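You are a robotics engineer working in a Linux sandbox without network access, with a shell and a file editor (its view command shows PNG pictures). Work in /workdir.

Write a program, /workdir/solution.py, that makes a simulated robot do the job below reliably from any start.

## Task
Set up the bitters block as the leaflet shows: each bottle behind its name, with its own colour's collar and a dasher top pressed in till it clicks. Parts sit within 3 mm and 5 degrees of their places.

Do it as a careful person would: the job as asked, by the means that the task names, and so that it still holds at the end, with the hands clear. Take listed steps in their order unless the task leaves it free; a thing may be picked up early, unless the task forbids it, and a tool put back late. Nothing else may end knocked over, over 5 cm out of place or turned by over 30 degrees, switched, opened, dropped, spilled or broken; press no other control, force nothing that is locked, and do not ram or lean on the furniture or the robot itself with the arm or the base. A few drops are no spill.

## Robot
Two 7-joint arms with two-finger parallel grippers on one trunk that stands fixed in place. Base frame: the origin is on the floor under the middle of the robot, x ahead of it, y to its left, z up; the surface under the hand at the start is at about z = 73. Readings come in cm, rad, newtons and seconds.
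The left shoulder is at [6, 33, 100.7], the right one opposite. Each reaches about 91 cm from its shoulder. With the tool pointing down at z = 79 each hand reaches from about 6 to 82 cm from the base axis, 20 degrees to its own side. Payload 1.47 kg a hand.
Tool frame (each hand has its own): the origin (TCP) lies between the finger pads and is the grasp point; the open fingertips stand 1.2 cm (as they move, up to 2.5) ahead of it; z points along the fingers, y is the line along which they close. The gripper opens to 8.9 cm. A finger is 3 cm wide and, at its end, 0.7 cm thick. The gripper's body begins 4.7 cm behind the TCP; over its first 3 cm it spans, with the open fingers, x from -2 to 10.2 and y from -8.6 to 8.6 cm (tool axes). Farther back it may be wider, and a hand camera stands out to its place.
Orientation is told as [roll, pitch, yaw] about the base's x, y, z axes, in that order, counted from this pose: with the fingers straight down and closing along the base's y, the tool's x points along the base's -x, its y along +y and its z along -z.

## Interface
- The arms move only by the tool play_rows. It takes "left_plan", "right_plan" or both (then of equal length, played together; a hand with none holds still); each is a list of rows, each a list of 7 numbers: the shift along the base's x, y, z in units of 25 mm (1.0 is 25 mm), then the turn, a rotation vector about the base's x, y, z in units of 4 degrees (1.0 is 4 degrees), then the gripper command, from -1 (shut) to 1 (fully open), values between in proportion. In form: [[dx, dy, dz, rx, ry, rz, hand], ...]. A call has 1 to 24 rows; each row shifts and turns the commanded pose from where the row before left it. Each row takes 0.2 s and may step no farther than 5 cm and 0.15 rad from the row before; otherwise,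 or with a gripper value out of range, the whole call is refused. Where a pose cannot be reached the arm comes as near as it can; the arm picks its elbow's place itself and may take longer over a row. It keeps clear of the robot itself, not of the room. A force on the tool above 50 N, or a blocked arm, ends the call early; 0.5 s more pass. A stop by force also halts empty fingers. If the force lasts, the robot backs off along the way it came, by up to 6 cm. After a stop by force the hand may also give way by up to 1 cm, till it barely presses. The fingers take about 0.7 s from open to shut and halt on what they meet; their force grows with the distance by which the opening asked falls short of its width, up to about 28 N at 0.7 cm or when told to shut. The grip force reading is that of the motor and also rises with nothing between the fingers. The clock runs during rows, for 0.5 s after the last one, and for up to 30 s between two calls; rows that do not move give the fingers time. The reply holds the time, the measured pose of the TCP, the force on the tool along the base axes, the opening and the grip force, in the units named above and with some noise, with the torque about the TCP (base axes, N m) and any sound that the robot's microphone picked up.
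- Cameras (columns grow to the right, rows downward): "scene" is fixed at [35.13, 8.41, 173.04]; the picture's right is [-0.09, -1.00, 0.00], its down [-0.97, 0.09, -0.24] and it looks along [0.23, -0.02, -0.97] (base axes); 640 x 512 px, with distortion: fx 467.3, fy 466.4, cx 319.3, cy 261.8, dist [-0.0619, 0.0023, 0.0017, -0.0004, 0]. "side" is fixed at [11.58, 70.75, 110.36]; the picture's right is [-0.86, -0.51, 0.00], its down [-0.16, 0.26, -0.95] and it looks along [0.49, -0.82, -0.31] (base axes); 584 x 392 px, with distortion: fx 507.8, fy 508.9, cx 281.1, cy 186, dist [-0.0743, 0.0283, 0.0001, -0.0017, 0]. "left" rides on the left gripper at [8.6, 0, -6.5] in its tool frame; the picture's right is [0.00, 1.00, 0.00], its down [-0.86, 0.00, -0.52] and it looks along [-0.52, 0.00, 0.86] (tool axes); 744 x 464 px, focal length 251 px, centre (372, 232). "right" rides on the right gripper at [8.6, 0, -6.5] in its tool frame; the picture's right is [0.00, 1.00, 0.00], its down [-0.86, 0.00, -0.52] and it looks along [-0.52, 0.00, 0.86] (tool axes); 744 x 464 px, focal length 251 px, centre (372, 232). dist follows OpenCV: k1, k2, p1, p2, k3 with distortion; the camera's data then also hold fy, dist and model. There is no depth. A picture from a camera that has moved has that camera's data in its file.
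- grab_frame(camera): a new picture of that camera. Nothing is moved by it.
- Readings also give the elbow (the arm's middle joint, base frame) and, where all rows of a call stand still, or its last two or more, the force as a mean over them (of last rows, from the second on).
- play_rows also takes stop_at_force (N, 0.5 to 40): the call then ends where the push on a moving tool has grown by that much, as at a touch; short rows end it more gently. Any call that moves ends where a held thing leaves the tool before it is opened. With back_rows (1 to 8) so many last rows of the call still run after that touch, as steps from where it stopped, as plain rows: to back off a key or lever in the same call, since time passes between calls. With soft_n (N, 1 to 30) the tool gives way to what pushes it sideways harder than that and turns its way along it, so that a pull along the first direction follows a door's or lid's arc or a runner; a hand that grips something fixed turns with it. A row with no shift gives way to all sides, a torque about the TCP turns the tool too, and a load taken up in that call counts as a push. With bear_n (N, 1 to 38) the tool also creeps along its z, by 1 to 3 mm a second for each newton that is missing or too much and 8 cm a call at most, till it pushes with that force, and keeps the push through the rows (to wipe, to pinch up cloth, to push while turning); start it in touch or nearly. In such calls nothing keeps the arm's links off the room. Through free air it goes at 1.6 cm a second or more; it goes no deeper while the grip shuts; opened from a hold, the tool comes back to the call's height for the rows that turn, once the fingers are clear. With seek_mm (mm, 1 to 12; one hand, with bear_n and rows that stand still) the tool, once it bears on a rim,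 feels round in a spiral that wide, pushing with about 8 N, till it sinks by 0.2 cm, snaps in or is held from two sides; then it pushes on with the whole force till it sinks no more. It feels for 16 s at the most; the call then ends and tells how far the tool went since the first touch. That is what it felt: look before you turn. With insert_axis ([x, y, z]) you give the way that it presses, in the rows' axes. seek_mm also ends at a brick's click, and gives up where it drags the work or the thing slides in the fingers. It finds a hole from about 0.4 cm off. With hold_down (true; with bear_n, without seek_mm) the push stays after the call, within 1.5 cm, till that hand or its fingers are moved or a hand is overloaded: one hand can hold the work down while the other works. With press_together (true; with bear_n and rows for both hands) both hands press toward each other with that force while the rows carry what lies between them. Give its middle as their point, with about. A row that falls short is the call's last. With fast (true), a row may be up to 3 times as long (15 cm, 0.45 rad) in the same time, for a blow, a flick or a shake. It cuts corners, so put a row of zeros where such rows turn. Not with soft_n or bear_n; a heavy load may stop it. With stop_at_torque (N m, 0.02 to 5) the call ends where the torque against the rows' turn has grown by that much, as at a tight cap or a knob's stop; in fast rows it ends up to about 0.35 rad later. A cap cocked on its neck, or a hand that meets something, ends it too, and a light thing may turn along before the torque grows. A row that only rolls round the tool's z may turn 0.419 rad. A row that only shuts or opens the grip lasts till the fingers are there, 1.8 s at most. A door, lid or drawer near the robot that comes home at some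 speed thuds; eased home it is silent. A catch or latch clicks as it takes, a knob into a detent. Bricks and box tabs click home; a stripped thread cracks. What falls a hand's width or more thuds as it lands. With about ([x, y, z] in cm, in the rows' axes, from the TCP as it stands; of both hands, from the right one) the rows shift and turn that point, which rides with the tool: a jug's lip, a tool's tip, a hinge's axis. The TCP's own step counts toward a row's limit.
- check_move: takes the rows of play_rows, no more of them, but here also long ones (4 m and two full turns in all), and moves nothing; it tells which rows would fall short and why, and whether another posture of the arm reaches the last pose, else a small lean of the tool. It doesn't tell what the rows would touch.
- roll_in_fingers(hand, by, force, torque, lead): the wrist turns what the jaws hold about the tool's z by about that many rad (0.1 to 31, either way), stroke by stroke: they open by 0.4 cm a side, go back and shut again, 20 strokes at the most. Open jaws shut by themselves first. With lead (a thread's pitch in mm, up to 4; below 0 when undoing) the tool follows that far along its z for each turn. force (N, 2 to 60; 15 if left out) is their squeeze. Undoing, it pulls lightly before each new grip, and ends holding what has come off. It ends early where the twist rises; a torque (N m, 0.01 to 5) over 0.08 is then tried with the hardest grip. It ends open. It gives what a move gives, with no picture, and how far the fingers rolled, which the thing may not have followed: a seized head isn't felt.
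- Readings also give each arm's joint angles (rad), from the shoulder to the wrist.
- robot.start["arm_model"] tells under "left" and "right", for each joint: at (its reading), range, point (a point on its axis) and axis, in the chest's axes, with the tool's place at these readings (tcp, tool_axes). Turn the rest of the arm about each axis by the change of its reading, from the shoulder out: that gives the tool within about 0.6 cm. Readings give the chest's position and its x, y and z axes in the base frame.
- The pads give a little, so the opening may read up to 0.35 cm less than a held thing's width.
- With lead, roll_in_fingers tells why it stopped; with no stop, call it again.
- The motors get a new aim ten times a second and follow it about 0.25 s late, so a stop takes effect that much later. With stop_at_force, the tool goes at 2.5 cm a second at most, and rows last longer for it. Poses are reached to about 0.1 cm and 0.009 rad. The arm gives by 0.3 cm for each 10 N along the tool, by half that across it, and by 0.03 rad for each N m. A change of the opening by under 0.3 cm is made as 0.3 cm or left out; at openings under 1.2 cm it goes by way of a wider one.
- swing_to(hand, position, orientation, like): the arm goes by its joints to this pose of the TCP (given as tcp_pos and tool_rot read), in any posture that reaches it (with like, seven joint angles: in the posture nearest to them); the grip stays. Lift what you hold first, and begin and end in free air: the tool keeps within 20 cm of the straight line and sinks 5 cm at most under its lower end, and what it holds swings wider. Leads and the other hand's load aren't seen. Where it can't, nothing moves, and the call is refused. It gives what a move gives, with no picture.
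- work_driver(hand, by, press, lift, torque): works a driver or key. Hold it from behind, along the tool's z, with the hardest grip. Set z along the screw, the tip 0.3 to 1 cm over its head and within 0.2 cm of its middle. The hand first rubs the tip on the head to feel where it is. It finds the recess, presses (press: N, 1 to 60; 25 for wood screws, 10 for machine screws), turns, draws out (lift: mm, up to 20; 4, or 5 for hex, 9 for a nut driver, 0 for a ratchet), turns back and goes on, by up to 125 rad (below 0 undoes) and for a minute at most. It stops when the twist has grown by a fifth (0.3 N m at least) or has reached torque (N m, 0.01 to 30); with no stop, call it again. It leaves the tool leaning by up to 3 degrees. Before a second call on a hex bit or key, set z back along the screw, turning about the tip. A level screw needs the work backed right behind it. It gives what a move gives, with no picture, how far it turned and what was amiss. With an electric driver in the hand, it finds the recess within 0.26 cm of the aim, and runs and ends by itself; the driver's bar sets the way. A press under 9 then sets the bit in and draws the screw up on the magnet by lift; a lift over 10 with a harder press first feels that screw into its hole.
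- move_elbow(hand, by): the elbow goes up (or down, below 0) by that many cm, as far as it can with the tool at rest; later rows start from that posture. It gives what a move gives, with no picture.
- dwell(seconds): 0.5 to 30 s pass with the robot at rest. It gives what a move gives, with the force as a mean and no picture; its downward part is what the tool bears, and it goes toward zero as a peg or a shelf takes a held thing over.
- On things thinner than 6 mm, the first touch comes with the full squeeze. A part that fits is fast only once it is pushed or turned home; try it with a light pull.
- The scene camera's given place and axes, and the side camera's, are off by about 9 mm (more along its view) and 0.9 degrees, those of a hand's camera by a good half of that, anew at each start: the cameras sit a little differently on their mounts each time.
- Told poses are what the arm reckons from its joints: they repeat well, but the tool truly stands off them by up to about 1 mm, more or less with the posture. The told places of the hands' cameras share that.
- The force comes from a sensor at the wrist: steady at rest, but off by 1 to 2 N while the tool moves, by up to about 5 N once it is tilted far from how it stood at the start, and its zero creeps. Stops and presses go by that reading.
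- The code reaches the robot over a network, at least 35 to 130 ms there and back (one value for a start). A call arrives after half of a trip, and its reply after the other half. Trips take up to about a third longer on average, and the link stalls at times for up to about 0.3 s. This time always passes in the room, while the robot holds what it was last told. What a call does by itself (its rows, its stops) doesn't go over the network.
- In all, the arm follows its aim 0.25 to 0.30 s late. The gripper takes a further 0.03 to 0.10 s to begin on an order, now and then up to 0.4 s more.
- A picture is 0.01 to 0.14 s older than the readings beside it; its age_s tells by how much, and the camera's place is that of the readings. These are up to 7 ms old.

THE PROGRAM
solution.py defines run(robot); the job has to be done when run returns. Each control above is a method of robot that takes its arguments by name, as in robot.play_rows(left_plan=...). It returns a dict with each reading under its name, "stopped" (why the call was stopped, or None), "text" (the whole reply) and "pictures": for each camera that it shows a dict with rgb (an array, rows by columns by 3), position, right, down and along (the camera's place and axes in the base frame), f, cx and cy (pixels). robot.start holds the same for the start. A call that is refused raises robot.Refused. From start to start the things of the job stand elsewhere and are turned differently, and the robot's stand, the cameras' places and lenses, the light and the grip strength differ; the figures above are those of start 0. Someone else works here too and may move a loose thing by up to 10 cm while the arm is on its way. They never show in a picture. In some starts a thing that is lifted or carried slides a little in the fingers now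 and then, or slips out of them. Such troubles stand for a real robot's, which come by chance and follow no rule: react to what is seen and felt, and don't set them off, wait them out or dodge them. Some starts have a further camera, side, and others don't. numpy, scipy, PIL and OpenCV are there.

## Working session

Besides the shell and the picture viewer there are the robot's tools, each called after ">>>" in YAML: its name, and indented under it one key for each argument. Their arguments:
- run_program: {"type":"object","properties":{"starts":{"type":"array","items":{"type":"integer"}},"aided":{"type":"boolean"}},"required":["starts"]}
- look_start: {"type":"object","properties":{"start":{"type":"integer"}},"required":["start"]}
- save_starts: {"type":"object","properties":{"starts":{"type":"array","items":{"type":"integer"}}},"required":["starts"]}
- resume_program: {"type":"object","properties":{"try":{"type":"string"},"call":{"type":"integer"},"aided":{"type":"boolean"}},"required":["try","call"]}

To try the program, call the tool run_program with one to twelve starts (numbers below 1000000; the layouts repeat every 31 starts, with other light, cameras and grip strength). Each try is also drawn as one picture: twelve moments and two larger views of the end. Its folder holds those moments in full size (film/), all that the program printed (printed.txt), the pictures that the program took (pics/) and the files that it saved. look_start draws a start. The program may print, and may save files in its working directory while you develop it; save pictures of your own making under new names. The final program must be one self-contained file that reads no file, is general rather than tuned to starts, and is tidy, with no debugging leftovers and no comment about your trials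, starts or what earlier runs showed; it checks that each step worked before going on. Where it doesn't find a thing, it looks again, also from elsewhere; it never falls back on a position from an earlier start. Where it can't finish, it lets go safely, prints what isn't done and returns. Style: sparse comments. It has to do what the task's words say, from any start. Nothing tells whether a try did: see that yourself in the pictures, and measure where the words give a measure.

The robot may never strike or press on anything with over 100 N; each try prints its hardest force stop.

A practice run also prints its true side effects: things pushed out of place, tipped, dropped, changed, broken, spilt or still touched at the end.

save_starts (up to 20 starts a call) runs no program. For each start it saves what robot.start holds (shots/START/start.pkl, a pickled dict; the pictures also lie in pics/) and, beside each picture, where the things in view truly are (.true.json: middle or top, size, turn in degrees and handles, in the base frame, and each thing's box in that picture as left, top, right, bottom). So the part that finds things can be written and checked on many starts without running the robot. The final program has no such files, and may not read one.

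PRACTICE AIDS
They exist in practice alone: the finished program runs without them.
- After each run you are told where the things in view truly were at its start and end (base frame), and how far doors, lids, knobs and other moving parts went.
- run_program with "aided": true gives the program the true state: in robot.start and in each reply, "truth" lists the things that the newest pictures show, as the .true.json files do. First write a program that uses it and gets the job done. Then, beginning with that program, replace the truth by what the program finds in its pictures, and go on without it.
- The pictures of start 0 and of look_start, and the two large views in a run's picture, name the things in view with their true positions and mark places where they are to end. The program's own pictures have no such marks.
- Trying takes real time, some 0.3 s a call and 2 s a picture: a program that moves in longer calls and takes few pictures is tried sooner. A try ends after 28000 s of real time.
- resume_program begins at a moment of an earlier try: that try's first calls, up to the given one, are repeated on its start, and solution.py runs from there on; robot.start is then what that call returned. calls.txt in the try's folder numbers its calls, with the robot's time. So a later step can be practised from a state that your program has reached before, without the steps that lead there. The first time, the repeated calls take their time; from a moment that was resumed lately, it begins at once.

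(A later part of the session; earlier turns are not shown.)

>>> run_program:
  starts: [1,3,5,6,7,8,10,11,12,13,14,15]
  aided: true

```text
start 1: the program ran to its end; ended at 450 s after 274 calls; force stops 0; side effects: none; picture: runs/014_start1/film.png
truly, at the start (base frame, cm): bitters block middle [70.3, -1.2, 75.0], turned -95.0 degrees; red dasher bottle middle [70.7, -21.2, 78.7], turned 94.0 degrees; red collar middle [56.6, 9.1, 73.6], turned -81.0 degrees; orange dasher bottle middle [77.6, 24.1, 78.7], turned -59.0 degrees; orange collar middle [49.3, 14.2, 73.6], turned -52.0 degrees; green dasher bottle middle [68.3, 21.9, 78.7], turned -45.0 degrees; green collar middle [56.8, 2.4, 73.6], turned -102.0 degrees; blue dasher bottle middle [79.5, -24.9, 78.7], turned 18.0 degrees; blue collar middle [55.4, 15.3, 73.6], turned -100.0 degrees; dasher top middle [57.7, -6.8, 75.7], turned -78.0 degrees; dasher top middle [58.7, -11.5, 75.7], turned -78.0 degrees; dasher top middle [59.7, -16.2, 75.7], turned -78.0 degrees; dasher top middle [60.7, -20.9, 75.7], turned -78.0 degrees; dasher drying rack middle [59.2, -13.9, 74.0], turned -78.0 degrees; tree arm middle [61.7, -38.3, 73.8], turned -88.0 degrees
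truly, at the end (base frame, cm): bitters block middle [70.3, -1.2, 75.0], turned -95.0 degrees; red dasher bottle middle [71.5, 9.9, 80.1], turned 175.0 degrees; red collar middle [71.4, 9.9, 83.6], turned -156.0 degrees; orange dasher bottle middle [70.7, 2.4, 80.1], turned -33.0 degrees; orange collar middle [70.6, 2.5, 83.6], turned 6.0 degrees; green dasher bottle middle [70.0, -4.9, 80.1], turned -104.0 degrees; green collar middle [70.1, -4.9, 83.6], turned -57.0 degrees; blue dasher bottle middle [69.4, -12.2, 80.1], turned -15.0 degrees; blue collar middle [69.4, -12.3, 83.6], turned -147.0 degrees; dasher top middle [71.5, 9.9, 86.5], turned -18.0 degrees; dasher top middle [70.7, 2.4, 86.5], turned -34.0 degrees; dasher top middle [70.0, -4.9, 86.5], turned -34.0 degrees; dasher top middle [69.4, -12.2, 86.5], turned -107.0 degrees; tree arm middle [61.7, -38.3, 73.8], turned -88.0 degrees; tree arm middle [61.4, -54.2, 73.8], turned -91.0 degrees; tree arm middle [70.1, -38.3, 73.8], turned -93.0 degrees
The bitters block is set up.

start 3: the program ran to its end; ended at 455 s after 275 calls; force stops 0; side effects: none; picture: runs/014_start3/film.png
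truly, at the start (base frame, cm): bitters block middle [63.9, 2.7, 75.0], turned -106.0 degrees; red dasher bottle middle [59.0, -23.0, 78.7], turned -88.0 degrees; red collar middle [56.3, 22.7, 73.6], turned -72.0 degrees; orange dasher bottle middle [68.6, 29.2, 78.7], turned 145.0 degrees; orange collar middle [47.5, 27.8, 73.6], turned 34.0 degrees; green dasher bottle middle [60.7, 31.4, 78.7], turned -72.0 degrees; green collar middle [48.7, 14.5, 73.6], turned -83.0 degrees; blue dasher bottle middle [66.5, -21.0, 78.7], turned 2.0 degrees; blue collar middle [54.3, 28.4, 73.6], turned -81.0 degrees; dasher top middle [41.4, 11.3, 75.7], turned -90.0 degrees; dasher top middle [41.4, 6.5, 75.7], turned -90.0 degrees; dasher top middle [41.4, 1.7, 75.7], turned -90.0 degrees; dasher top middle [41.4, -3.1, 75.7], turned -90.0 degrees; dasher drying rack middle [41.4, 4.1, 74.0], turned -90.0 degrees; tree arm middle [51.7, -33.4, 73.8], turned -88.0 degrees
truly, at the end (base frame, cm): bitters block middle [63.9, 2.7, 75.0], turned -106.0 degrees; red dasher bottle middle [66.9, 13.4, 80.1], turned -136.0 degrees; red collar middle [66.9, 13.4, 83.6], turned -119.0 degrees; orange dasher bottle middle [64.9, 6.3, 80.1], turned 133.0 degrees; orange collar middle [65.0, 6.2, 83.6], turned 65.0 degrees; green dasher bottle middle [62.9, -0.9, 80.1], turned -73.0 degrees; green collar middle [62.9, -0.9, 83.6], turned -40.0 degrees; blue dasher bottle middle [61.0, -8.0, 80.1], turned 16.0 degrees; blue collar middle [61.0, -8.0, 83.6], turned -172.0 degrees; dasher top middle [66.9, 13.4, 86.5], turned -32.0 degrees; dasher top middle [64.9, 6.3, 86.5], turned -14.0 degrees; dasher top middle [62.9, -0.9, 86.5], turned -18.0 degrees; dasher top middle [61.0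, -8.0, 86.5], turned -135.0 degrees; tree arm middle [51.4, -49.2, 73.8], turned -91.0 degrees; tree arm middle [51.7, -33.4, 73.8], turned -88.0 degrees; tree arm middle [60.6, -49.2, 73.8], turned -87.0 degrees
The bitters block is set up.

start 5: the program ran to its end; ended at 495 s after 280 calls; force stops 0; side effects: none; picture: runs/014_start5/film.png
truly, at the start (base frame, cm): bitters block middle [63.6, 3.8, 75.0], turned -87.0 degrees; red dasher bottle middle [59.3, -21.5, 78.7], turned -86.0 degrees; red collar middle [53.8, 13.9, 73.6], turned -113.0 degrees; orange dasher bottle middle [68.9, 30.2, 78.7], turned -79.0 degrees; orange collar middle [47.5, 14.3, 73.6], turned -72.0 degrees; green dasher bottle middle [58.7, 25.4, 78.7], turned -107.0 degrees; green collar middle [49.8, 8.2, 73.6], turned -102.0 degrees; blue dasher bottle middle [69.1, -18.1, 78.7], turned -21.0 degrees; blue collar middle [42.4, 13.5, 73.6], turned -94.0 degrees; dasher top middle [46.4, 0.2, 75.7], turned -78.0 degrees; dasher top middle [47.4, -4.5, 75.7], turned -78.0 degrees; dasher top middle [48.4, -9.2, 75.7], turned -78.0 degrees; dasher top middle [49.4, -13.9, 75.7], turned -78.0 degrees; dasher drying rack middle [47.9, -6.9, 74.0], turned -78.0 degrees; tree arm middle [51.7, -33.4, 73.8], turned -88.0 degrees
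truly, at the end (base frame, cm): bitters block middle [63.2, 3.4, 75.0], turned -88.0 degrees; red dasher bottle middle [62.9, 14.5, 80.1], turned -103.0 degrees; red collar middle [62.9, 14.6, 83.6], turned -37.0 degrees; orange dasher bottle middle [63.2, 7.1, 80.1], turned -51.0 degrees; orange collar middle [63.2, 7.2, 83.6], turned -42.0 degrees; green dasher bottle middle [63.3, -0.4, 80.1], turned -60.0 degrees; green collar middle [63.3, -0.4, 83.6], turned -65.0 degrees; blue dasher bottle middle [63.5, -7.6, 80.1], turned 3.0 degrees; blue collar middle [63.5, -7.7, 83.6], turned 160.0 degrees; dasher top middle [62.9, 14.5, 86.5], turned -124.0 degrees; dasher top middle [63.2, 7.1, 86.5], turned -138.0 degrees; dasher top middle [63.3, -0.4, 86.5], turned -131.0 degrees; dasher top middle [63.5, -7.6, 86.5], turned -154.0 degrees; tree arm middle [51.4, -49.2, 73.8], turned -91.0 degrees; tree arm middle [51.7, -33.4, 73.8], turned -88.0 degrees; tree arm middle [60.6, -49.1, 73.8], turned -87.0 degrees
The bitters block is set up.

start 6: the program ran to its end; ended at 514 s after 299 calls; force stops 0; side effects: none; picture: runs/014_start6/film.png
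truly, at the start (base frame, cm): bitters block middle [64.7, 4.2, 75.0], turned -82.0 degrees; red dasher bottle middle [59.1, -17.2, 78.7], turned 104.0 degrees; red collar middle [45.4, 12.7, 73.6], turned -90.0 degrees; orange dasher bottle middle [74.0, 25.0, 78.7], turned -179.0 degrees; orange collar middle [39.1, 17.4, 73.6], turned 32.0 degrees; green dasher bottle middle [65.6, 29.0, 78.7], turned -55.0 degrees; green collar middle [52.9, 12.3, 73.6], turned -111.0 degrees; blue dasher bottle middle [67.5, -17.7, 78.7], turned -11.0 degrees; blue collar middle [39.0, 10.0, 73.6], turned -121.0 degrees; dasher top middle [41.8, 1.2, 75.7], turned -76.0 degrees; dasher top middle [42.9, -3.5, 75.7], turned -76.0 degrees; dasher top middle [44.1, -8.2, 75.7], turned -76.0 degrees; dasher top middle [45.3, -12.8, 75.7], turned -76.0 degrees; dasher drying rack middle [43.5, -5.8, 74.0], turned -76.0 degrees; tree arm middle [51.7, -33.4, 73.8], turned -88.0 degrees
truly, at the end (base frame, cm): bitters block middle [64.7, 4.2, 75.0], turned -82.0 degrees; red dasher bottle middle [63.1, 15.1, 80.1], turned -3.0 degrees; red collar middle [63.1, 15.2, 83.6], turned -60.0 degrees; orange dasher bottle middle [64.2, 7.8, 80.1], turned -164.0 degrees; orange collar middle [64.2, 7.8, 83.6], turned 66.0 degrees; green dasher bottle middle [65.3, 0.6, 80.1], turned -115.0 degrees; green collar middle [65.3, 0.6, 83.6], turned -178.0 degrees; blue dasher bottle middle [66.3, -6.8, 80.1], turned 45.0 degrees; blue collar middle [66.4, -6.9, 83.6], turned -65.0 degrees; dasher top middle [63.1, 15.1, 86.5], turned -140.0 degrees; dasher top middle [64.2, 7.8, 86.5], turned -152.0 degrees; dasher top middle [65.3, 0.6, 86.5], turned -138.0 degrees; dasher top middle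 [66.3, -6.9, 86.5], turned -140.0 degrees; tree arm middle [51.4, -49.2, 73.8], turned -91.0 degrees; tree arm middle [51.7, -33.4, 73.8], turned -88.0 degrees; tree arm middle [60.6, -49.1, 73.8], turned -87.0 degrees
Trying again: the left arm did not get where it should: stopped in row 5 (left hand): the held thing left the tool; the commanded pose is now the measured one.
The bitters block is set up.

start 7: the program ran to its end; ended at 554 s after 228 calls; force stops 0; side effects: collar red is still touched; picture: runs/014_start7/film.png
truly, at the start (base frame, cm): bitters block middle [64.3, -5.2, 75.0], turned -66.0 degrees; red dasher bottle middle [57.3, -27.2, 78.7], turned -80.0 degrees; red collar middle [44.0, -4.6, 73.6], turned -81.0 degrees; orange dasher bottle middle [69.6, 20.5, 78.7], turned -60.0 degrees; orange collar middle [38.2, 5.7, 73.6], turned -24.0 degrees; green dasher bottle middle [61.5, 20.5, 78.7], turned -14.0 degrees; green collar middle [50.7, 4.7, 73.6], turned -86.0 degrees; blue dasher bottle middle [72.2, -29.9, 78.7], turned -39.0 degrees; blue collar middle [45.3, 9.6, 73.6], turned -126.0 degrees; dasher top middle [49.7, -12.2, 75.7], turned -91.0 degrees; dasher top middle [49.6, -17.0, 75.7], turned -91.0 degrees; dasher top middle [49.5, -21.8, 75.7], turned -91.0 degrees; dasher top middle [49.5, -26.6, 75.7], turned -91.0 degrees; dasher drying rack middle [49.6, -19.4, 74.0], turned -91.0 degrees; tree arm middle [51.7, -43.4, 73.8], turned -88.0 degrees; tree arm middle [60.1, -43.3, 73.8], turned -93.0 degrees
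truly, at the end (base frame, cm): bitters block middle [63.5, -6.4, 75.0], turned -63.0 degrees; red dasher bottle middle [58.4, 3.4, 80.1], turned 19.0 degrees; red collar middle [47.6, -42.0, 100.0], turned -38.0 degrees; orange dasher bottle middle [61.8, -3.1, 80.1], turned -85.0 degrees; orange collar middle [38.2, 5.7, 73.6], turned -24.0 degrees; green dasher bottle middle [65.1, -9.7, 80.1], turned 31.0 degrees; green collar middle [50.7, 4.7, 73.6], turned -86.0 degrees; blue dasher bottle middle [68.6, -16.3, 80.1], turned -40.0 degrees; blue collar middle [45.3, 9.6, 73.6], turned -126.0 degrees; dasher top middle [49.7, -12.2, 75.7], turned -91.0 degrees; dasher top middle [49.6, -17.0, 75.7], turned -91.0 degrees; dasher top middle [49.5, -21.8, 75.7], turned -91.0 degrees; dasher top middle [49.5, -26.6, 75.7], turned -91.0 degrees; tree arm middle [51.7, -43.4, 73.8], turned -88.0 degrees; tree arm middle [60.1, -43.3, 73.8], turned -93.0 degrees; tree arm middle [51.4, -59.2, 73.8], turned -91.0 degrees
Trying again: the block is no longer where it was.
Trying again: the red bottle is no longer where it was.
Trying again: the red collar did not go in.
Trying again: the red collar did not go in.
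Trying again: the red collar did not go in.
Trying again: the red collar did not go in.
Trying again: the red collar did not go in.
Trying again: the red collar did not go in.
Trying again: the red collar did not go in.
Trying again: the red collar did not go in.
Trying again: the red collar did not go in.
Giving up: the red collar could not be put in place.
Not done: red collar, orange collar, green collar, blue collar, red top, orange top, green top, blue top.

start 8: the program ran to its end; ended at 449 s after 269 calls; force stops 0; side effects: none; picture: runs/014_start8/film.png
truly, at the start (base frame, cm): bitters block middle [71.5, -5.7, 75.0], turned -69.0 degrees; red dasher bottle middle [63.8, -30.6, 78.7], turned 131.0 degrees; red collar middle [50.6, 4.7, 73.6], turned -108.0 degrees; orange dasher bottle middle [74.8, 20.2, 78.7], turned -33.0 degrees; orange collar middle [54.5, 18.4, 73.6], turned -141.0 degrees; green dasher bottle middle [62.9, 15.3, 78.7], turned -45.0 degrees; green collar middle [51.6, -0.8, 73.6], turned -72.0 degrees; blue dasher bottle middle [75.8, -30.6, 78.7], turned 11.0 degrees; blue collar middle [48.9, 10.3, 73.6], turned -92.0 degrees; dasher top middle [52.1, -9.7, 75.7], turned -116.0 degrees; dasher top middle [50.0, -14.0, 75.7], turned -116.0 degrees; dasher top middle [47.9, -18.3, 75.7], turned -116.0 degrees; dasher top middle [45.7, -22.6, 75.7], turned -116.0 degrees; dasher drying rack middle [48.9, -16.2, 74.0], turned -116.0 degrees; tree arm middle [56.7, -43.3, 73.8], turned -88.0 degrees; tree arm middle [65.1, -43.3, 73.8], turned -93.0 degrees
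truly, at the end (base frame, cm): bitters block middle [71.5, -5.7, 75.0], turned -69.0 degrees; red dasher bottle middle [67.6, 4.8, 80.1], turned 111.0 degrees; red collar middle [67.5, 4.8, 83.6], turned -177.0 degrees; orange dasher bottle middle [70.2, -2.2, 80.1], turned -64.0 degrees; orange collar middle [70.2, -2.2, 83.6], turned 171.0 degrees; green dasher bottle middle [72.9, -9.0, 80.1], turned -45.0 degrees; green collar middle [72.9, -9.0, 83.6], turned -147.0 degrees; blue dasher bottle middle [75.5, -16.0, 80.1], turned -34.0 degrees; blue collar middle [75.5, -16.0, 83.6], turned 177.0 degrees; dasher top middle [67.6, 4.8, 86.5], turned 175.0 degrees; dasher top middle [70.2, -2.2, 86.5], turned -177.0 degrees; dasher top middle [72.9, -9.0, 86.5], turned 167.0 degrees; dasher top middle [75.5, -16.0, 86.5], turned -178.0 degrees; tree arm middle [56.7, -43.3, 73.8], turned -88.0 degrees; tree arm middle [65.1, -43.3, 73.8], turned -93.0 degrees; tree arm middle [56.4, -59.2, 73.8], turned -91.0 degrees
The bitters block is set up.

start 10: the program ran to its end; ended at 476 s after 287 calls; force stops 0; side effects: none; picture: runs/014_start10/film.png
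truly, at the start (base frame, cm): bitters block middle [72.7, -1.3, 75.0], turned -86.0 degrees; red dasher bottle middle [61.9, -14.7, 78.7], turned -98.0 degrees; red collar middle [63.9, 15.7, 73.6], turned -74.0 degrees; orange dasher bottle middle [75.0, 25.5, 78.7], turned -74.0 degrees; orange collar middle [51.8, 24.1, 73.6], turned -93.0 degrees; green dasher bottle middle [61.8, 23.8, 78.7], turned 123.0 degrees; green collar middle [53.2, 7.0, 73.6], turned 164.0 degrees; blue dasher bottle middle [72.0, -26.4, 78.7], turned -50.0 degrees; blue collar middle [47.2, 8.0, 73.6], turned -57.0 degrees; dasher top middle [53.2, -6.0, 75.7], turned -99.0 degrees; dasher top middle [52.4, -10.8, 75.7], turned -99.0 degrees; dasher top middle [51.7, -15.5, 75.7], turned -99.0 degrees; dasher top middle [51.0, -20.3, 75.7], turned -99.0 degrees; dasher drying rack middle [52.1, -13.1, 74.0], turned -99.0 degrees; tree arm middle [56.7, -38.3, 73.8], turned -88.0 degrees; tree arm middle [65.1, -38.3, 73.8], turned -93.0 degrees
truly, at the end (base frame, cm): bitters block middle [72.7, -1.4, 75.0], turned -87.0 degrees; red dasher bottle middle [72.0, 9.8, 80.1], turned -115.0 degrees; red collar middle [72.0, 9.8, 83.6], turned -29.0 degrees; orange dasher bottle middle [72.4, 2.4, 80.1], turned -120.0 degrees; orange collar middle [72.4, 2.3, 83.6], turned -77.0 degrees; green dasher bottle middle [72.9, -5.1, 80.1], turned 137.0 degrees; green collar middle [72.9, -5.0, 83.6], turned 104.0 degrees; blue dasher bottle middle [73.3, -12.4, 80.1], turned -17.0 degrees; blue collar middle [73.3, -12.4, 83.6], turned -26.0 degrees; dasher top middle [72.0, 9.8, 86.5], turned -15.0 degrees; dasher top middle [72.4, 2.4, 86.5], turned -40.0 degrees; dasher top middle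 [72.9, -5.1, 86.5], turned -39.0 degrees; dasher top middle [73.3, -12.4, 86.5], turned -41.0 degrees; tree arm middle [56.7, -38.3, 73.8], turned -88.0 degrees; tree arm middle [56.4, -54.2, 73.8], turned -91.0 degrees; tree arm middle [65.1, -38.3, 73.8], turned -93.0 degrees
The bitters block is set up.

start 11: the program ran to its end; ended at 454 s after 275 calls; force stops 0; side effects: none; picture: runs/014_start11/film.png
truly, at the start (base frame, cm): bitters block middle [63.3, -3.2, 75.0], turned -90.0 degrees; red dasher bottle middle [58.9, -24.0, 78.7], turned -86.0 degrees; red collar middle [46.0, 8.8, 73.6], turned -96.0 degrees; orange dasher bottle middle [73.0, 21.0, 78.7], turned -77.0 degrees; orange collar middle [49.1, 24.2, 73.6], turned -68.0 degrees; green dasher bottle middle [63.6, 23.3, 78.7], turned -44.0 degrees; green collar middle [55.4, 6.7, 73.6], turned -88.0 degrees; blue dasher bottle middle [66.3, -27.8, 78.7], turned -15.0 degrees; blue collar middle [57.0, 16.3, 73.6], turned -114.0 degrees; dasher top middle [50.7, -7.1, 75.7], turned -109.0 degrees; dasher top middle [49.1, -11.7, 75.7], turned -109.0 degrees; dasher top middle [47.5, -16.2, 75.7], turned -109.0 degrees; dasher top middle [46.0, -20.7, 75.7], turned -109.0 degrees; dasher drying rack middle [48.3, -13.9, 74.0], turned -109.0 degrees; tree arm middle [51.7, -38.4, 73.8], turned -88.0 degrees; tree arm middle [60.1, -38.3, 73.8], turned -93.0 degrees
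truly, at the end (base frame, cm): bitters block middle [63.3, -3.2, 75.0], turned -90.0 degrees; red dasher bottle middle [63.4, 8.0, 80.1], turned -86.0 degrees; red collar middle [63.4, 8.1, 83.6], turned -179.0 degrees; orange dasher bottle middle [63.4, 0.6, 80.1], turned -90.0 degrees; orange collar middle [63.4, 0.6, 83.6], turned -67.0 degrees; green dasher bottle middle [63.4, -6.9, 80.1], turned -29.0 degrees; green collar middle [63.4, -6.9, 83.6], turned -88.0 degrees; blue dasher bottle middle [63.4, -14.3, 80.1], turned 60.0 degrees; blue collar middle [63.4, -14.2, 83.6], turned -53.0 degrees; dasher top middle [63.4, 8.0, 86.5], turned -167.0 degrees; dasher top middle [63.4, 0.6, 86.5], turned -169.0 degrees; dasher top middle [63.4, -6.9, 86.5], turned 176.0 degrees; dasher top middle [63.4, -14.3, 86.5], turned -53.0 degrees; tree arm middle [51.7, -38.4, 73.8], turned -88.0 degrees; tree arm middle [60.1, -38.3, 73.8], turned -93.0 degrees; tree arm middle [51.4, -54.2, 73.8], turned -91.0 degrees
The bitters block is set up.

start 12: the program ran to its end; ended at 28 s after 11 calls; force stops 0; side effects: none; picture: runs/014_start12/film.png
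truly, at the start (base frame, cm): bitters block middle [65.7, 10.5, 75.0], turned -104.0 degrees; red dasher bottle middle [52.8, -15.9, 78.7], turned -75.0 degrees; red collar middle [47.5, 20.1, 73.6], turned -109.0 degrees; orange dasher bottle middle [68.6, 34.4, 78.7], turned -49.0 degrees; orange collar middle [38.5, 28.6, 73.6], turned -112.0 degrees; green dasher bottle middle [59.5, 35.1, 78.7], turned -31.0 degrees; green collar middle [53.6, 15.9, 73.6], turned 133.0 degrees; blue dasher bottle middle [64.9, -11.2, 78.7], turned -114.0 degrees; blue collar middle [51.1, 31.8, 73.6], turned -109.0 degrees; dasher top middle [49.3, 5.7, 75.7], turned -103.0 degrees; dasher top middle [48.2, 1.0, 75.7], turned -103.0 degrees; dasher top middle [47.1, -3.6, 75.7], turned -103.0 degrees; dasher top middle [46.0, -8.3, 75.7], turned -103.0 degrees; dasher drying rack middle [47.7, -1.3, 74.0], turned -103.0 degrees; tree arm middle [51.7, -28.4, 73.8], turned -88.0 degrees; tree arm middle [60.1, -28.3, 73.8], turned -93.0 degrees
truly, at the end (base frame, cm): bitters block middle [65.7, 10.5, 75.0], turned -104.0 degrees; red dasher bottle middle [52.8, -15.9, 78.7], turned -75.0 degrees; red collar middle [47.5, 20.1, 73.6], turned -109.0 degrees; orange dasher bottle middle [68.6, 34.4, 78.7], turned -49.0 degrees; orange collar middle [38.5, 28.6, 73.6], turned -112.0 degrees; green dasher bottle middle [59.5, 35.1, 78.7], turned -31.0 degrees; green collar middle [53.6, 15.9, 73.6], turned 133.0 degrees; blue dasher bottle middle [64.9, -11.2, 78.7], turned -114.0 degrees; blue collar middle [51.1, 31.8, 73.6], turned -109.0 degrees; dasher top middle [49.3, 5.7, 75.7], turned -103.0 degrees; dasher top middle [48.2, 1.0, 75.7], turned -103.0 degrees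; dasher top middle [47.1, -3.6, 75.7], turned -103.0 degrees; dasher top middle [46.0, -8.3, 75.7], turned -103.0 degrees; tree arm middle [51.4, -44.2, 73.8], turned -91.0 degrees; tree arm middle [60.6, -44.1, 73.8], turned -87.0 degrees; tree arm middle [51.7, -28.4, 73.8], turned -88.0 degrees
Giving up: the left arm did not get where it should: out of reach.
Not done: red bottle, orange bottle, green bottle, blue bottle, red collar, orange collar, green collar, blue collar, red top, orange top, green top, blue top.

start 13: the program ran to its end; ended at 182 s after 105 calls; force stops 0; side effects: none; picture: runs/014_start13/film.png
truly, at the start (base frame, cm): bitters block middle [68.1, -9.7, 75.0], turned -105.0 degrees; red dasher bottle middle [63.0, -31.0, 78.7], turned -88.0 degrees; red collar middle [56.1, 0.4, 73.6], turned -94.0 degrees; orange dasher bottle middle [75.6, 15.9, 78.7], turned -53.0 degrees; orange collar middle [48.1, 2.5, 73.6], turned 140.0 degrees; green dasher bottle middle [64.9, 15.2, 78.7], turned -11.0 degrees; green collar middle [53.1, -19.8, 73.6], turned -78.0 degrees; blue dasher bottle middle [71.6, -34.3, 78.7], turned -169.0 degrees; blue collar middle [53.3, 10.0, 73.6], turned -110.0 degrees; dasher top middle [45.7, -7.4, 75.7], turned -83.0 degrees; dasher top middle [46.3, -12.2, 75.7], turned -83.0 degrees; dasher top middle [46.9, -17.0, 75.7], turned -83.0 degrees; dasher top middle [47.5, -21.7, 75.7], turned -83.0 degrees; dasher drying rack middle [46.6, -14.6, 74.0], turned -83.0 degrees
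truly, at the end (base frame, cm): bitters block middle [68.1, -9.7, 75.0], turned -105.0 degrees; red dasher bottle middle [64.6, -39.2, 75.2], turned 42.0 degrees; red collar middle [56.1, 0.4, 73.6], turned -94.0 degrees; orange dasher bottle middle [75.6, 15.9, 78.7], turned -53.0 degrees; orange collar middle [48.1, 2.5, 73.6], turned 140.0 degrees; green dasher bottle middle [64.9, 15.2, 78.7], turned -11.0 degrees; green collar middle [53.1, -19.8, 73.6], turned -78.0 degrees; blue dasher bottle middle [71.6, -34.3, 78.7], turned -168.0 degrees; blue collar middle [53.3, 10.0, 73.6], turned -110.0 degrees; dasher top middle [45.7, -7.4, 75.7], turned -83.0 degrees; dasher top middle [46.3, -12.2, 75.7], turned -83.0 degrees; dasher top middle [46.9, -17.0, 75.7], turned -83.0 degrees; dasher top middle [47.5, -21.7, 75.7], turned -83.0 degrees; tree arm middle [56.7, -48.3, 73.8], turned -88.0 degrees; tree arm middle [65.1, -48.4, 73.8], turned -93.0 degrees; tree arm middle [56.4, -64.2, 73.8], turned -91.0 degrees
Trying again: the right arm did not get where it should: stopped in row 5 (right hand): the held thing left the tool; the commanded pose is now the measured one.
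Trying again: the red bottle is no longer where it was.
Trying again: the fingers met something on their way down to the red bottle.
Trying again: the fingers met something on their way down to the red bottle.
Trying again: the fingers met something on their way down to the red bottle.
Trying again: the fingers met something on their way down to the red bottle.
Trying again: the fingers met something on their way down to the red bottle.
Trying again: the fingers met something on their way down to the red bottle.
Trying again: the fingers met something on their way down to the red bottle.
Trying again: the fingers met something on their way down to the red bottle.
Giving up: the red bottle could not be put in place.
Not done: red bottle, orange bottle, green bottle, blue bottle, red collar, orange collar, green collar, blue collar, red top, orange top, green top, blue top.

start 14: the program ran to its end; ended at 34 s after 12 calls; force stops 0; side effects: none; picture: runs/014_start14/film.png
truly, at the start (base frame, cm): bitters block middle [66.9, 4.8, 75.0], turned -79.0 degrees; red dasher bottle middle [62.8, -16.9, 78.7], turned 91.0 degrees; red collar middle [49.9, 14.0, 73.6], turned -175.0 degrees; orange dasher bottle middle [71.7, 25.9, 78.7], turned -78.0 degrees; orange collar middle [52.0, 30.8, 73.6], turned 21.0 degrees; green dasher bottle middle [60.9, 30.7, 78.7], turned -53.0 degrees; green collar middle [55.5, 15.9, 73.6], turned -76.0 degrees; blue dasher bottle middle [72.2, -17.9, 78.7], turned -51.0 degrees; blue collar middle [49.8, 21.8, 73.6], turned -101.0 degrees; dasher top middle [47.7, 5.8, 75.7], turned -96.0 degrees; dasher top middle [47.2, 1.0, 75.7], turned -96.0 degrees; dasher top middle [46.7, -3.7, 75.7],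 turned -96.0 degrees; dasher top middle [46.2, -8.5, 75.7], turned -96.0 degrees; dasher drying rack middle [46.9, -1.3, 74.0], turned -96.0 degrees
truly, at the end (base frame, cm): bitters block middle [66.9, 4.8, 75.0], turned -79.0 degrees; red dasher bottle middle [62.8, -16.9, 78.7], turned 91.0 degrees; red collar middle [49.9, 14.0, 73.6], turned -175.0 degrees; orange dasher bottle middle [71.7, 25.9, 78.7], turned -78.0 degrees; orange collar middle [52.0, 30.8, 73.6], turned 21.0 degrees; green dasher bottle middle [60.9, 30.7, 78.7], turned -53.0 degrees; green collar middle [55.5, 15.9, 73.6], turned -76.0 degrees; blue dasher bottle middle [72.2, -17.9, 78.7], turned -51.0 degrees; blue collar middle [49.8, 21.8, 73.6], turned -101.0 degrees; dasher top middle [47.7, 5.8, 75.7], turned -96.0 degrees; dasher top middle [47.2, 1.0, 75.7], turned -96.0 degrees; dasher top middle [46.7, -3.7, 75.7], turned -96.0 degrees; dasher top middle [46.2, -8.5, 75.7], turned -96.0 degrees; tree arm middle [56.4, -49.2, 73.8], turned -91.0 degrees; tree arm middle [56.7, -33.4, 73.8], turned -88.0 degrees; tree arm middle [65.0, -33.4, 73.8], turned -93.0 degrees
Giving up: the left arm did not get where it should: out of reach.
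Not done: red bottle, orange bottle, green bottle, blue bottle, red collar, orange collar, green collar, blue collar, red top, orange top, green top, blue top.

start 15: the program ran to its end; ended at 484 s after 290 calls; force stops 0; side effects: none; picture: runs/014_start15/film.png
truly, at the start (base frame, cm): bitters block middle [64.9, -0.4, 75.0], turned -96.0 degrees; red dasher bottle middle [59.7, -21.8, 78.7], turned 98.0 degrees; red collar middle [52.3, 9.7, 73.6], turned -59.0 degrees; orange dasher bottle middle [76.7, 23.3, 78.7], turned -84.0 degrees; orange collar middle [45.6, 21.6, 73.6], turned -114.0 degrees; green dasher bottle middle [67.8, 23.4, 78.7], turned -76.0 degrees; green collar middle [47.6, 2.1, 73.6], turned -150.0 degrees; blue dasher bottle middle [67.7, -22.2, 78.7], turned 35.0 degrees; blue collar middle [43.4, 11.4, 73.6], turned -72.0 degrees; dasher top middle [45.3, -5.0, 75.7], turned -92.0 degrees; dasher top middle [45.1, -9.8, 75.7], turned -92.0 degrees; dasher top middle [45.0, -14.6, 75.7], turned -92.0 degrees; dasher top middle [44.8, -19.4, 75.7], turned -92.0 degrees; dasher drying rack middle [45.1, -12.2, 74.0], turned -92.0 degrees; tree arm middle [51.7, -38.4, 73.8], turned -88.0 degrees; tree arm middle [60.1, -38.3, 73.8], turned -93.0 degrees
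truly, at the end (base frame, cm): bitters block middle [64.7, -1.3, 75.0], turned -97.0 degrees; red dasher bottle middle [66.0, 9.7, 80.1], turned 64.0 degrees; red collar middle [66.0, 9.7, 83.6], turned -133.0 degrees; orange dasher bottle middle [65.2, 2.4, 80.1], turned -159.0 degrees; orange collar middle [65.2, 2.4, 83.6], turned -98.0 degrees; green dasher bottle middle [64.3, -5.0, 80.1], turned -63.0 degrees; green collar middle [64.3, -4.9, 83.6], turned -91.0 degrees; blue dasher bottle middle [63.4, -12.4, 80.1], turned 99.0 degrees; blue collar middle [63.4, -12.3, 83.6], turned 167.0 degrees; dasher top middle [66.0, 9.7, 86.5], turned -153.0 degrees; dasher top middle [65.2, 2.4, 86.5], turned -151.0 degrees; dasher top middle [64.3, -5.0, 86.5], turned -152.0 degrees; dasher top middle [63.4, -12.4, 86.5], turned -32.0 degrees; tree arm middle [51.7, -38.4, 73.8], turned -88.0 degrees; tree arm middle [60.1, -38.3, 73.8], turned -93.0 degrees; tree arm middle [51.4, -54.2, 73.8], turned -91.0 degrees
The bitters block is set up.
```

```bash
cd /workdir && for s in 12 14; do echo == $s; grep -v sight runs/014_start$s/log.txt | cut -c1-220 | head -20; done; echo == 7; grep -n "PLAN\|lowered\|in hand\|TROUBLE\|SEARCH\|SURVEY\|seek" runs/014_start7/log.txt | cut -c1-250 | head -50
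```

```text
== 12
   0.0   #1 play l 15  [ 50.06  23.96 100.93] F [ 0.7 -0.2  0.1] w 8.89 j [ 1.4 -0.2 -1.3  2.   0.1  1.3 -1.8] 
   3.7   #2 swin l 0  [ 49.96  24.02 100.97] F [0.3 0.2 0.1] w 8.89 j [ 0.2 -0.  -0.1  2.   0.3  1.3 -1.9] 
   6.0   look k=0
   6.0   #4 play l 16  [ 54.08  11.98 100.03] F [-0.6  0.  -0.3] w 8.89 j [ 0.2 -0.1  0.2  2.2  0.2  0.6 -0.4] 
   9.8   look k=1
   9.8   #6 play l 10  [53.95 -0.02 95.07] F [0.3 0.  0.1] w 8.89 j [ 0.2  0.2  0.3  1.9  0.4  0.8 -1.1] 
  12.6   look k=2
  12.6   #8 play l 24  [53.98  1.2  95.03] F [ 0.  -0.2 -0.1] w 8.89 j [ 0.5  0.2  0.1  2.  -0.3  0.7  0.7] {'left hand out of reach, approached as far as the arm can': 'row 15 (row 15: the arm would meet the other arm'}
  16.3 TROUBLE survey the left arm did not get where it should: out of reach
  16.3   #9 play l 15  [ 48.01  42.03 102.04] F [-0.1 -0.3 -0.2] w 8.89 j [ 0.2 -0.3 -0.4  2.3 -0.1  1.  -0.1] 
  20.1   #10 play r 24  [ 47.36 -34.51 102.37] F [ 0.1 -0.2  0.5] w 8.89 j [ 0.  -0.3 -0.1  2.2  0.1  1.1 -0.8] 
  25.5   #11 play r 11  [ 47.96 -41.96 102.04] F [0.  0.3 0.2] w 8.89 j [-0.2 -0.3 -0.1  2.3  0.   1.  -0.2] 
== 14
   0.0   #1 play l 15  [ 50.04  23.99 100.97] F [ 0.1 -0.1  0. ] w 8.88 j [ 0.9 -0.1 -0.8  2.   0.2  1.3 -1.9] 
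   3.7   #2 swin l 0  [ 50.01  24.01 101.04] F [ 0.2 -0.1  0.1] w 8.88 j [ 0.2 -0.  -0.1  2.   0.3  1.3 -1.9] 
   5.4   look k=0
   5.4   #4 play l 16  [53.96 12.01 99.96] F [ 0.  -0.2  0.4] w 8.88 j [ 0.2 -0.1  0.2  2.2  0.2  0.6 -0.4] 
   9.3   look k=1
   9.3   #6 play l 10  [54.06 -0.02 95.04] F [0.  0.1 0.1] w 8.88 j [ 0.2  0.2  0.3  1.9  0.4  0.8 -1.1] 
  12.0   look k=2
  12.0   #8 play l 24  [54.03  1.73 95.03] F [ 0.4 -0.2  0. ] w 8.88 j [-0.3  0.6  1.2  1.8 -0.9  1.2  1.6] {'left hand out of reach, approached as far as the arm can': 'row 20 (row 20: the arm would meet the other arm'}
  18.4 TROUBLE survey the left arm did not get where it should: out of reach
  18.4   #9 play l 15  [ 47.99  42.04 101.96] F [ 0.4 -0.3 -0.1] w 8.88 j [-1.8  1.   2.1  2.2 -0.9  1.4  0.5] 
  22.1   #10 swin l 0  [ 48.02  41.99 101.97] F [ 0.2 -0.2 -0.6] w 8.88 j [-0.2 -0.3 -0.   2.3  0.1  1.  -0.3] 
  25.5   #11 play r 24  [ 45.86 -33.75 103.25] F [-0.2 -0.3  0.2] w 8.88 j [ 0.1 -0.4 -0.1  2.2  0.1  1.1 -0.8] 
  30.9   #12 play r 11  [ 47.95 -42.   102.02] F [-0.1 -0.5  0.2] w 8.88 j [-0.1 -0.3 -0.1  2.3  0.   1.  -0.2] 
== 7
48:  24.2 SURVEY left [-0.39  0.79 -0.23] [ 0.04 -0.05 -0.99] (261.2s)
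96:  78.6 SURVEY right [ 0.41  0.02 -0.19] [-0.05 -0.09  0.03] (67.5s)
97:  78.6 PLAN red bottle to block tilt 0: 0.8 right w 2.04 heading -45 slant 20 (1.6s)
116: 114.0  in hand [-4.25 -0.04 11.21] axis [ 0.34 -0.   -0.94] q ([0.81, 0.75, 0.68, 0.68], 12) err [-0.15 -0.1  -0.17] tilt 0/0 (0.2s)
120: 118.3  lowered False [-0.04 -0.07  2.03] heading 15 lean 20 (3.1s)
121: 118.3   #43 play r 4 {'bear_n': 10, 'insert_axis': [-0.17561214452638332, -0.12379806242021851, -0.9766444657512554], 'seek_mm': 5} [59.3   3.87 86.24] F [3.4 4.6 5.7] w 1.99 j [ 0.6  0.5  0.   1.8 -0.2  0.5  0.5] {'the right tool went since the
123: 138.4  lowered True [-0.32 -0.79 -0.16] heading 17 lean 21 (2.2s)
126: 140.6 PLAN orange bottle to block tilt 0: 0.6 left w 2.04 heading 15 slant 20 (1.3s)
132: 148.8 PLAN orange bottle to block tilt 0: 0.1 left w 2.04 heading 15 slant 20 (0.9s)
154: 165.5  in hand [-4.11  0.17 11.05] axis [ 0.35  0.03 -0.94] q ([0.85, 0.85, 0.85, 0.81], 12) err [-1.33 -0.15  0.09] tilt 2/1 (0.3s)
158: 169.8  lowered False [0.02 0.12 2.29] heading -15 lean 20 (3.5s)
159: 169.8   #68 play l 4 {'bear_n': 10, 'insert_axis': [-0.18107928110531113, 0.11565413748992891, -0.9766444657512554], 'seek_mm': 5} [60.26 -2.85 86.25] F [ 1.5 -1.4  5.6] w 1.99 j [ 0.7  0.5 -0.2  1.8 -0.1  0.5  0.5] {'the left tool went since th
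161: 183.3  lowered True [-0.93 -0.52  0.01] heading -14 lean 21 (2.7s)
164: 185.5 PLAN green bottle to block tilt 0: 0.2 left w 2.04 heading -60 slant 26 (1.1s)
169: 189.2 PLAN green bottle to block tilt 0: 0.2 left w 2.04 heading -60 slant 26 (1.4s)
187: 202.5  in hand [-5.11  0.17 10.79] axis [ 0.44  0.03 -0.9 ] q ([0.91, 0.91, 0.91, 0.89], 12) err [-1.35 -0.13 -0.07] tilt 2/2 (0.2s)
193: 210.0  lowered True [ 0.05  0.08 -0.01] heading -15 lean 26 (5.7s)
196: 212.4 PLAN blue bottle to block tilt 0: 0.7 right w 2.04 heading -15 slant 20 (1.2s)
214: 232.6 TROUBLE attempt the block is no longer where it was
215: 232.6 SEARCH block
232: 257.7  in hand [-4.04 -0.04 11.08] axis [ 0.35  0.01 -0.94] q ([0.89, 0.84, 0.82, 0.77], 12) err [-0.11  0.03 -0.01] tilt 0/0 (0.1s)
237: 264.4  lowered True [ 0.01  0.03 -0.01] heading -15 lean 20 (5.7s)
240: 266.6 PLAN red collar to red bottle tilt 0: 0.8 right w 3.08 heading -30 slant 20 (1.1s)
255: 281.4 TROUBLE attempt the red bottle is no longer where it was
256: 281.4 SEARCH red bottle
282: 316.0  in hand [-1.04 -0.04  2.82] axis [ 0.35  0.   -0.93] q ([0.96, 0.96, 0.96, 0.95], 12) err [-0.04  0.02  0.03] tilt 1/0 (0.1s)
285: 320.4  lowered False [ 0.02 -0.02  1.46] heading 60 lean 21 (5.4s)
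286: 320.4   #155 play r 4 {'bear_n': 10, 'insert_axis': [-0.1762908157022261, -0.12282969454980919, -0.9766444657512554], 'seek_mm': 5} [58.18  3.43 85.96] F [ 2.5 -1.6  7.9] w 3.15 j [ 0.4  0.5  0.2  1.8  0.2  0.5 -0.7] {'the right tool went since 
288: 338.8  lowered False [-0.25 -0.1   1.34] heading 61 lean 21 (2.6s)
289: 338.8 TROUBLE attempt the red collar did not go in
295: 343.3  in hand [-1.13 -0.02  2.71] axis [ 0.4  -0.   -0.91] q ([0.96, 0.96, 0.96, 0.96], 12) err [-0.07 -0.   -0.  ] tilt 3/1 (0.1s)
298: 347.6  lowered False [-0.03  0.08  1.5 ] heading -0 lean 24 (4.5s)
299: 347.6   #163 play r 4 {'bear_n': 10, 'insert_axis': [-0.17630710024654012, -0.1228063189205349, -0.9766444657512554], 'seek_mm': 5} [57.96  3.14 85.91] F [1.8 2.6 7.9] w 3.11 j [ 0.9  0.5 -0.3  1.9 -0.3  0.5  0.9] {'the right tool went since the
301: 366.0  lowered False [-0.32 -0.15  1.38] heading 1 lean 25 (2.8s)
302: 366.0 TROUBLE attempt the red collar did not go in
308: 368.3  in hand [-1.13 -0.04  2.63] axis [ 0.41 -0.   -0.91] q ([0.98, 0.97, 0.97, 0.97], 12) err [-0.1   0.    0.02] tilt 1/1 (0.1s)
311: 372.7  lowered False [-0.06  0.07  1.43] heading -0 lean 24 (4.7s)
312: 372.7   #171 play r 4 {'bear_n': 10, 'insert_axis': [-0.1762664686588037, -0.12286463116255486, -0.9766444657512554], 'seek_mm': 5} [58.58  3.1  85.79] F [-0.8  3.3  7.3] w 3.08 j [ 0.8  0.5 -0.2  1.9 -0.3  0.4  0.8] {'the right tool went since 
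314: 391.2  lowered False [ 0.2  -0.24  1.32] heading 3 lean 25 (2.8s)
315: 391.2 TROUBLE attempt the red collar did not go in
321: 393.6  in hand [-1.15 -0.03  2.42] axis [ 0.43 -0.   -0.9 ] q ([0.97, 0.96, 0.96, 0.93], 12) err [-0.02 -0.05  0.05] tilt 1/1 (0.1s)
326: 399.5  lowered False [-0.    0.01  1.46] heading -0 lean 25 (5.4s)
327: 399.5   #181 play r 4 {'bear_n': 10, 'insert_axis': [-0.1765401067787878, -0.12247112419950212, -0.9766444657512554], 'seek_mm': 5} [58.8   2.96 85.94] F [-1.4  3.4  6.3] w 3.04 j [ 0.9  0.5 -0.2  1.8 -0.3  0.5  1. ] {'the right tool went since 
329: 417.9  lowered False [ 0.35 -0.33  1.65] heading -1 lean 25 (2.6s)
330: 417.9 TROUBLE attempt the red collar did not go in
337: 424.4  in hand [-1.09 -0.08  2.52] axis [ 0.43 -0.01 -0.9 ] q ([0.94, 0.94, 0.94, 0.94], 12) err [-0.01 -0.03  0.04] tilt 1/2 (0.1s)
342: 428.8  lowered False [0.08 0.13 4.15] heading 75 lean 27 (2.6s)
343: 428.8   #192 play r 4 {'bear_n': 10, 'insert_axis': [-0.17633046230189625, -0.12277277234205966, -0.9766444657512554], 'seek_mm': 5} [58.69  3.03 88.63] F [-1.6  1.8  8. ] w 3.04 j [ 0.5  0.4  0.1  1.8  0.5  0.6 -1.2] {'the right tool went since
345: 447.3  lowered False [ 0.39 -0.27  4.22] heading 75 lean 28 (2.5s)
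346: 447.3 TROUBLE attempt the red collar did not go in
```

```bash
cd /workdir && for s in 1 3 5 6 8 10 11 15; do echo == $s; grep "SURVEY" runs/014_start$s/log.txt | cut -c1-120; grep -B12 "lowered False" runs/014_start$s/log.txt | grep "lowered F\|in hand\|sight" | cut -c1-200;  grep "bear_n': 38" runs/014_start$s/log.txt | sed 's/.*F \(\[[^]]*\]\).*\] \(.*\)/\1 \2/' | tr '\n' ' '; echo; done
```

```text
== 1
  24.0 SURVEY left [-0.18  0.19 -0.24] [-0.13 -0.86 -0.5 ] (104.4s)
  68.5 SURVEY right [ 0.05 -0.61 -0.52] [-0.11 -0.29 -0.65] (46.0s)
  90.0  sight block [70.34 -1.16 73.  ] q ([0.98], 1) err [0.04 0.04 0.  ] tilt 0/0 (0.1s)
  91.5  sight block [70.25 -1.23 73.  ] q ([0.96], 1) err [-0.05 -0.03  0.  ] tilt 0/0 (0.1s)
  91.5  in hand [-6.14  0.07 10.27] axis [ 0.53  0.01 -0.85] q ([0.92, 0.92, 0.92, 0.92], 12) err [-0.03  0.   -0.18] tilt 1/1 (0.5s)
  94.9  lowered False [-0.05  0.04  2.09] heading 45 lean 32 (3.1s)
[-1.1  0.4  3.3] {'stopped': 'row 15 (left hand): the arm was blocked (hand on something outside)', 'heard': 'snap'} [-0.5 -0.1  2.9] {'stopped': 'row 15 (left hand): the arm was blocked (hand on something outside)', 'heard': 'snap'} [-0.9 -0.2  2.6] {'stopped': 'row 15 (left hand): the arm was blocked (hand on something outside)', 'heard': 'snap'} [-0.4 -0.6  2.6] {'stopped': 'row 15 (left hand): the arm was blocked (hand on something outside)', 'heard': 'snap'} 
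== 3
  25.3 SURVEY left [ 0.56 -0.63  0.96] [-0.18  0.07  0.27] (106.9s)
  70.9 SURVEY right [-0.02 -0.23  0.49] [ 0.01 -0.04 -0.66] (41.9s)
 423.9  sight block [63.78  2.66 73.  ] q ([0.79], 1) err [-0.12 -0.04  0.  ] tilt 0/0 (0.0s)
 423.9  sight blue bottle [61.05 -8.08 74.4 ] q ([0.45], 1) err [ 0.05 -0.18  0.  ] tilt 0/0 (0.0s)
 423.9  in hand [-1.64  0.13  4.1 ] axis [ 0.34 -0.   -0.94] q ([0.78, 0.78, 0.77, 0.76], 12) err [-0.11 -0.08  0.01] tilt 1/0 (0.2s)
 427.7  lowered False [-0.   -0.04  1.37] heading -30 lean 20 (4.0s)
[-4.4  1.5 40.1] {'heard': 'snap'} [-0.3  0.7  3.2] {'stopped': 'row 15 (left hand): the arm was blocked', 'heard': 'snap'} [-4.4  3.5 40.8] {'heard': 'snap'} [-0.3  0.2  2.4] {'stopped': 'row 15 (left hand): the arm was blocked (hand on something outside)', 'heard': 'snap'} 
== 5
  24.8 SURVEY left [0.06 0.01 1.  ] [-0.29  0.23  0.21] (109.2s)
  70.7 SURVEY right [0.18 0.16 0.87] [ 0.37 -0.37  0.06] (48.4s)
 142.2  sight block [63.71  3.72 73.  ] q ([0.85], 1) err [ 0.11 -0.08  0.  ] tilt 0/0 (0.0s)
 143.9  sight block [63.64  3.68 73.  ] q ([0.77], 1) err [ 0.04 -0.12  0.  ] tilt 0/0 (0.1s)
 143.9  in hand [-3.95  0.03 11.08] axis [ 0.34 -0.   -0.94] q ([0.91, 0.85, 0.81, 0.79], 12) err [-0.12 -0.05  0.1 ] tilt 0/0 (0.2s)
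 149.2  lowered False [0.02 0.01 2.27] heading -30 lean 20 (3.3s)
 188.8  sight block [63.38  3.79 73.  ] q ([0.81], 1) err [-0.02  0.09  0.  ] tilt 0/0 (0.0s)
 190.5  sight block [63.36  3.77 73.  ] q ([0.49], 1) err [-0.04  0.07  0.  ] tilt 0/0 (0.0s)
 190.5  in hand [-4.12 -0.09 11.15] axis [ 0.35  0.   -0.94] q ([0.96, 0.93, 0.92, 0.86], 12) err [ 0.   -0.01  0.08] tilt 0/0 (0.2s)
 195.0  lowered False [-0.09 -0.03  2.25] heading 0 lean 21 (3.5s)
[-1.  -0.8  2.9] {'stopped': 'row 15 (right hand): the arm was blocked (hand on something outside)', 'heard': 'snap'} [-1.5 -0.9  3. ] {'stopped': 'row 15 (right hand): the arm was blocked', 'heard': 'snap'} [-2.4  0.   6.2] {'stopped': 'row 15 (right hand): the arm was blocked', 'heard': 'snap'} [-4.1 -3.  39.9] {'heard': 'snap'} 
== 6
  25.6 SURVEY left [0.03 0.08 0.28] [0.08 0.33 0.56] (111.6s)
  71.8 SURVEY right [-0.28 -0.14 -0.14] [0.11 0.19 0.54] (48.3s)
 141.2  sight block [64.68  4.14 73.  ] q ([1.0], 1) err [-0.02 -0.06  0.  ] tilt 0/0 (0.0s)
 142.8  sight block [64.64  4.13 73.  ] q ([0.96], 1) err [-0.06 -0.07  0.  ] tilt 0/0 (0.0s)
 142.8  in hand [-10.04  -0.05   4.9 ] axis [ 0.94  0.01 -0.34] q ([0.81, 0.75, 0.71, 0.51], 12) err [-0.17  0.36  0.14] tilt 10/4 (0.3s)
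 149.5  lowered False [-0.02  0.1   2.57] heading 105 lean 70 (2.8s)
[-0.5  0.   2.7] {'stopped': 'row 15 (right hand): the arm was blocked (hand on something outside)', 'heard': 'snap'} [-0.8 -0.1  2.7] {'stopped': 'row 15 (right hand): the arm was blocked (hand on something outside)', 'heard': 'snap'} [-0.7  0.2  3.4] {'stopped': 'row 15 (right hand): the arm was blocked', 'heard': 'snap'} [-5.2 -2.2 40.1] {'heard': 'snap'} 
== 8
  24.2 SURVEY left [ 0.37 -0.33  0.44] [-0.45 -0.4   0.23] (88.6s)
  67.9 SURVEY right [ 0.18 -0.3   0.29] [0.36 0.18 0.41] (54.6s)
 290.6  sight block [71.43 -5.79 73.  ] q ([0.78], 1) err [-0.07 -0.09  0.  ] tilt 0/0 (0.0s)
 290.6  sight red bottle [67.6   4.64 74.4 ] q ([0.46], 1) err [ 0.1  -0.06  0.  ] tilt 0/0 (0.0s)
 290.6  in hand [-1.59  0.08  4.15] axis [ 0.34  0.   -0.94] q ([0.7, 0.7, 0.69, 0.68], 12) err [-0.11 -0.14  0.03] tilt 0/0 (0.3s)
 294.6  lowered False [0.08 0.   1.48] heading 30 lean 20 (3.4s)
[-0.8  0.   2.9] {'stopped': 'row 15 (right hand): the arm was blocked (hand on something outside)', 'heard': 'snap'} [-0.7  0.9  3. ] {'stopped': 'row 15 (right hand): the arm was blocked', 'heard': 'snap'} [-1.4  0.2  2.6] {'stopped': 'row 15 (right hand): the arm was blocked (hand on something outside)', 'heard': 'snap'} [-0.5  0.4  3.3] {'stopped': 'row 15 (right hand): the arm was blocked', 'heard': 'snap'} 
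== 10
  24.4 SURVEY left [ 0.09  0.24 -0.86] [-0.65  0.42  0.28] (103.5s)
  69.5 SURVEY right [ 0.5   0.06 -0.98] [-0.1   0.56 -0.07] (49.9s)
 173.3  sight block [72.79 -1.39 73.  ] q ([0.84], 1) err [ 0.09 -0.09  0.  ] tilt 0/0 (0.0s)
 174.9  sight block [72.82 -1.42 73.  ] q ([0.79], 1) err [ 0.12 -0.12  0.  ] tilt 0/0 (0.2s)
 174.9  in hand [-4.06  0.05 11.09] axis [ 0.34  0.01 -0.94] q ([0.98, 0.91, 0.91, 0.89], 12) err [ 0.06 -0.12 -0.02] tilt 0/0 (0.1s)
 180.8  lowered False [-0.01 -0.02  2.3 ] heading 15 lean 20 (3.9s)
[ 0.4 -0.4  2.8] {'stopped': 'row 15 (left hand): the arm was blocked (hand on something outside)', 'heard': 'snap'} [ 0.2 -0.3  2.8] {'stopped': 'row 15 (left hand): the arm was blocked (hand on something outside)', 'heard': 'snap'} [ 0.8 -0.2  2.3] {'stopped': 'row 15 (left hand): the arm was blocked (hand on something outside)', 'heard': 'snap'} [-0.1 -0.9  2.1] {'stopped': 'row 15 (right hand): the arm was blocked (hand on something outside)', 'heard': 'snap'} 
== 11
  24.7 SURVEY left [ 0.62 -0.14  0.2 ] [-0.26  0.14  0.51] (99.7s)
  71.2 SURVEY right [ 0.34 -0.12 -0.88] [0.12 0.12 0.17] (49.5s)
[-0.4 -0.1  2.7] {'stopped': 'row 15 (right hand): the arm was blocked (hand on something outside)', 'heard': 'snap'} [0.4 1.6 3.2] {'stopped': 'row 15 (right hand): the arm was blocked', 'heard': 'snap'} [-5.  -2.5 41.6] {'heard': 'snap'} [-0.8  1.3  2.5] {'stopped': 'row 15 (left hand): the arm was blocked (hand on something outside)', 'heard': 'snap'} 
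== 15
  23.9 SURVEY left [0.14 0.11 0.65] [ 0.55 -0.23  0.11] (114.3s)
  69.3 SURVEY right [ 0.66  0.37 -0.22] [-0.45 -0.39 -0.14] (46.5s)
  88.5  sight block [65.08 -0.36 73.  ] q ([1.0], 1) err [0.18 0.04 0.  ] tilt 0/0 (0.1s)
  90.1  sight block [65.11 -0.4  73.  ] q ([1.0], 1) err [ 0.21 -0.    0.  ] tilt 0/0 (0.0s)
  90.1  in hand [-5.04  0.03 10.64] axis [ 0.44  0.   -0.9 ] q ([0.84, 0.82, 0.77, 0.75], 12) err [ 0.13 -0.08 -0.05] tilt 0/1 (0.2s)
  95.7  lowered False [ 0.   -0.03  2.28] heading 30 lean 26 (3.2s)
 199.2  sight block [64.93 -1.06 73.  ] q ([0.9], 1) err [0.13 0.04 0.  ] tilt 0/0 (0.1s)
 200.7  sight block [64.9  -1.15 73.  ] q ([0.79], 1) err [ 0.1  -0.05  0.  ] tilt 0/0 (0.0s)
 200.7  in hand [-4.01  0.09 11.07] axis [ 0.34  0.   -0.94] q ([0.93, 0.91, 0.87, 0.87], 12) err [ 0.02 -0.02 -0.06] tilt 0/1 (0.1s)
 206.1  lowered False [-0.05  0.05  2.25] heading 45 lean 20 (3.3s)
[-0.7 -1.   2.8] {'stopped': 'row 15 (right hand): the arm was blocked (hand on something outside)', 'heard': 'snap'} [-0.8 -0.5  3.6] {'stopped': 'row 15 (right hand): the arm was blocked (hand on something outside)', 'heard': 'snap'} [-1.  -0.5  2.8] {'stopped': 'row 15 (right hand): the arm was blocked', 'heard': 'snap'} [-1.2 -0.1  2.1] {'stopped': 'row 15 (left hand): the arm was blocked (hand on something outside)', 'heard': 'snap'} 
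```

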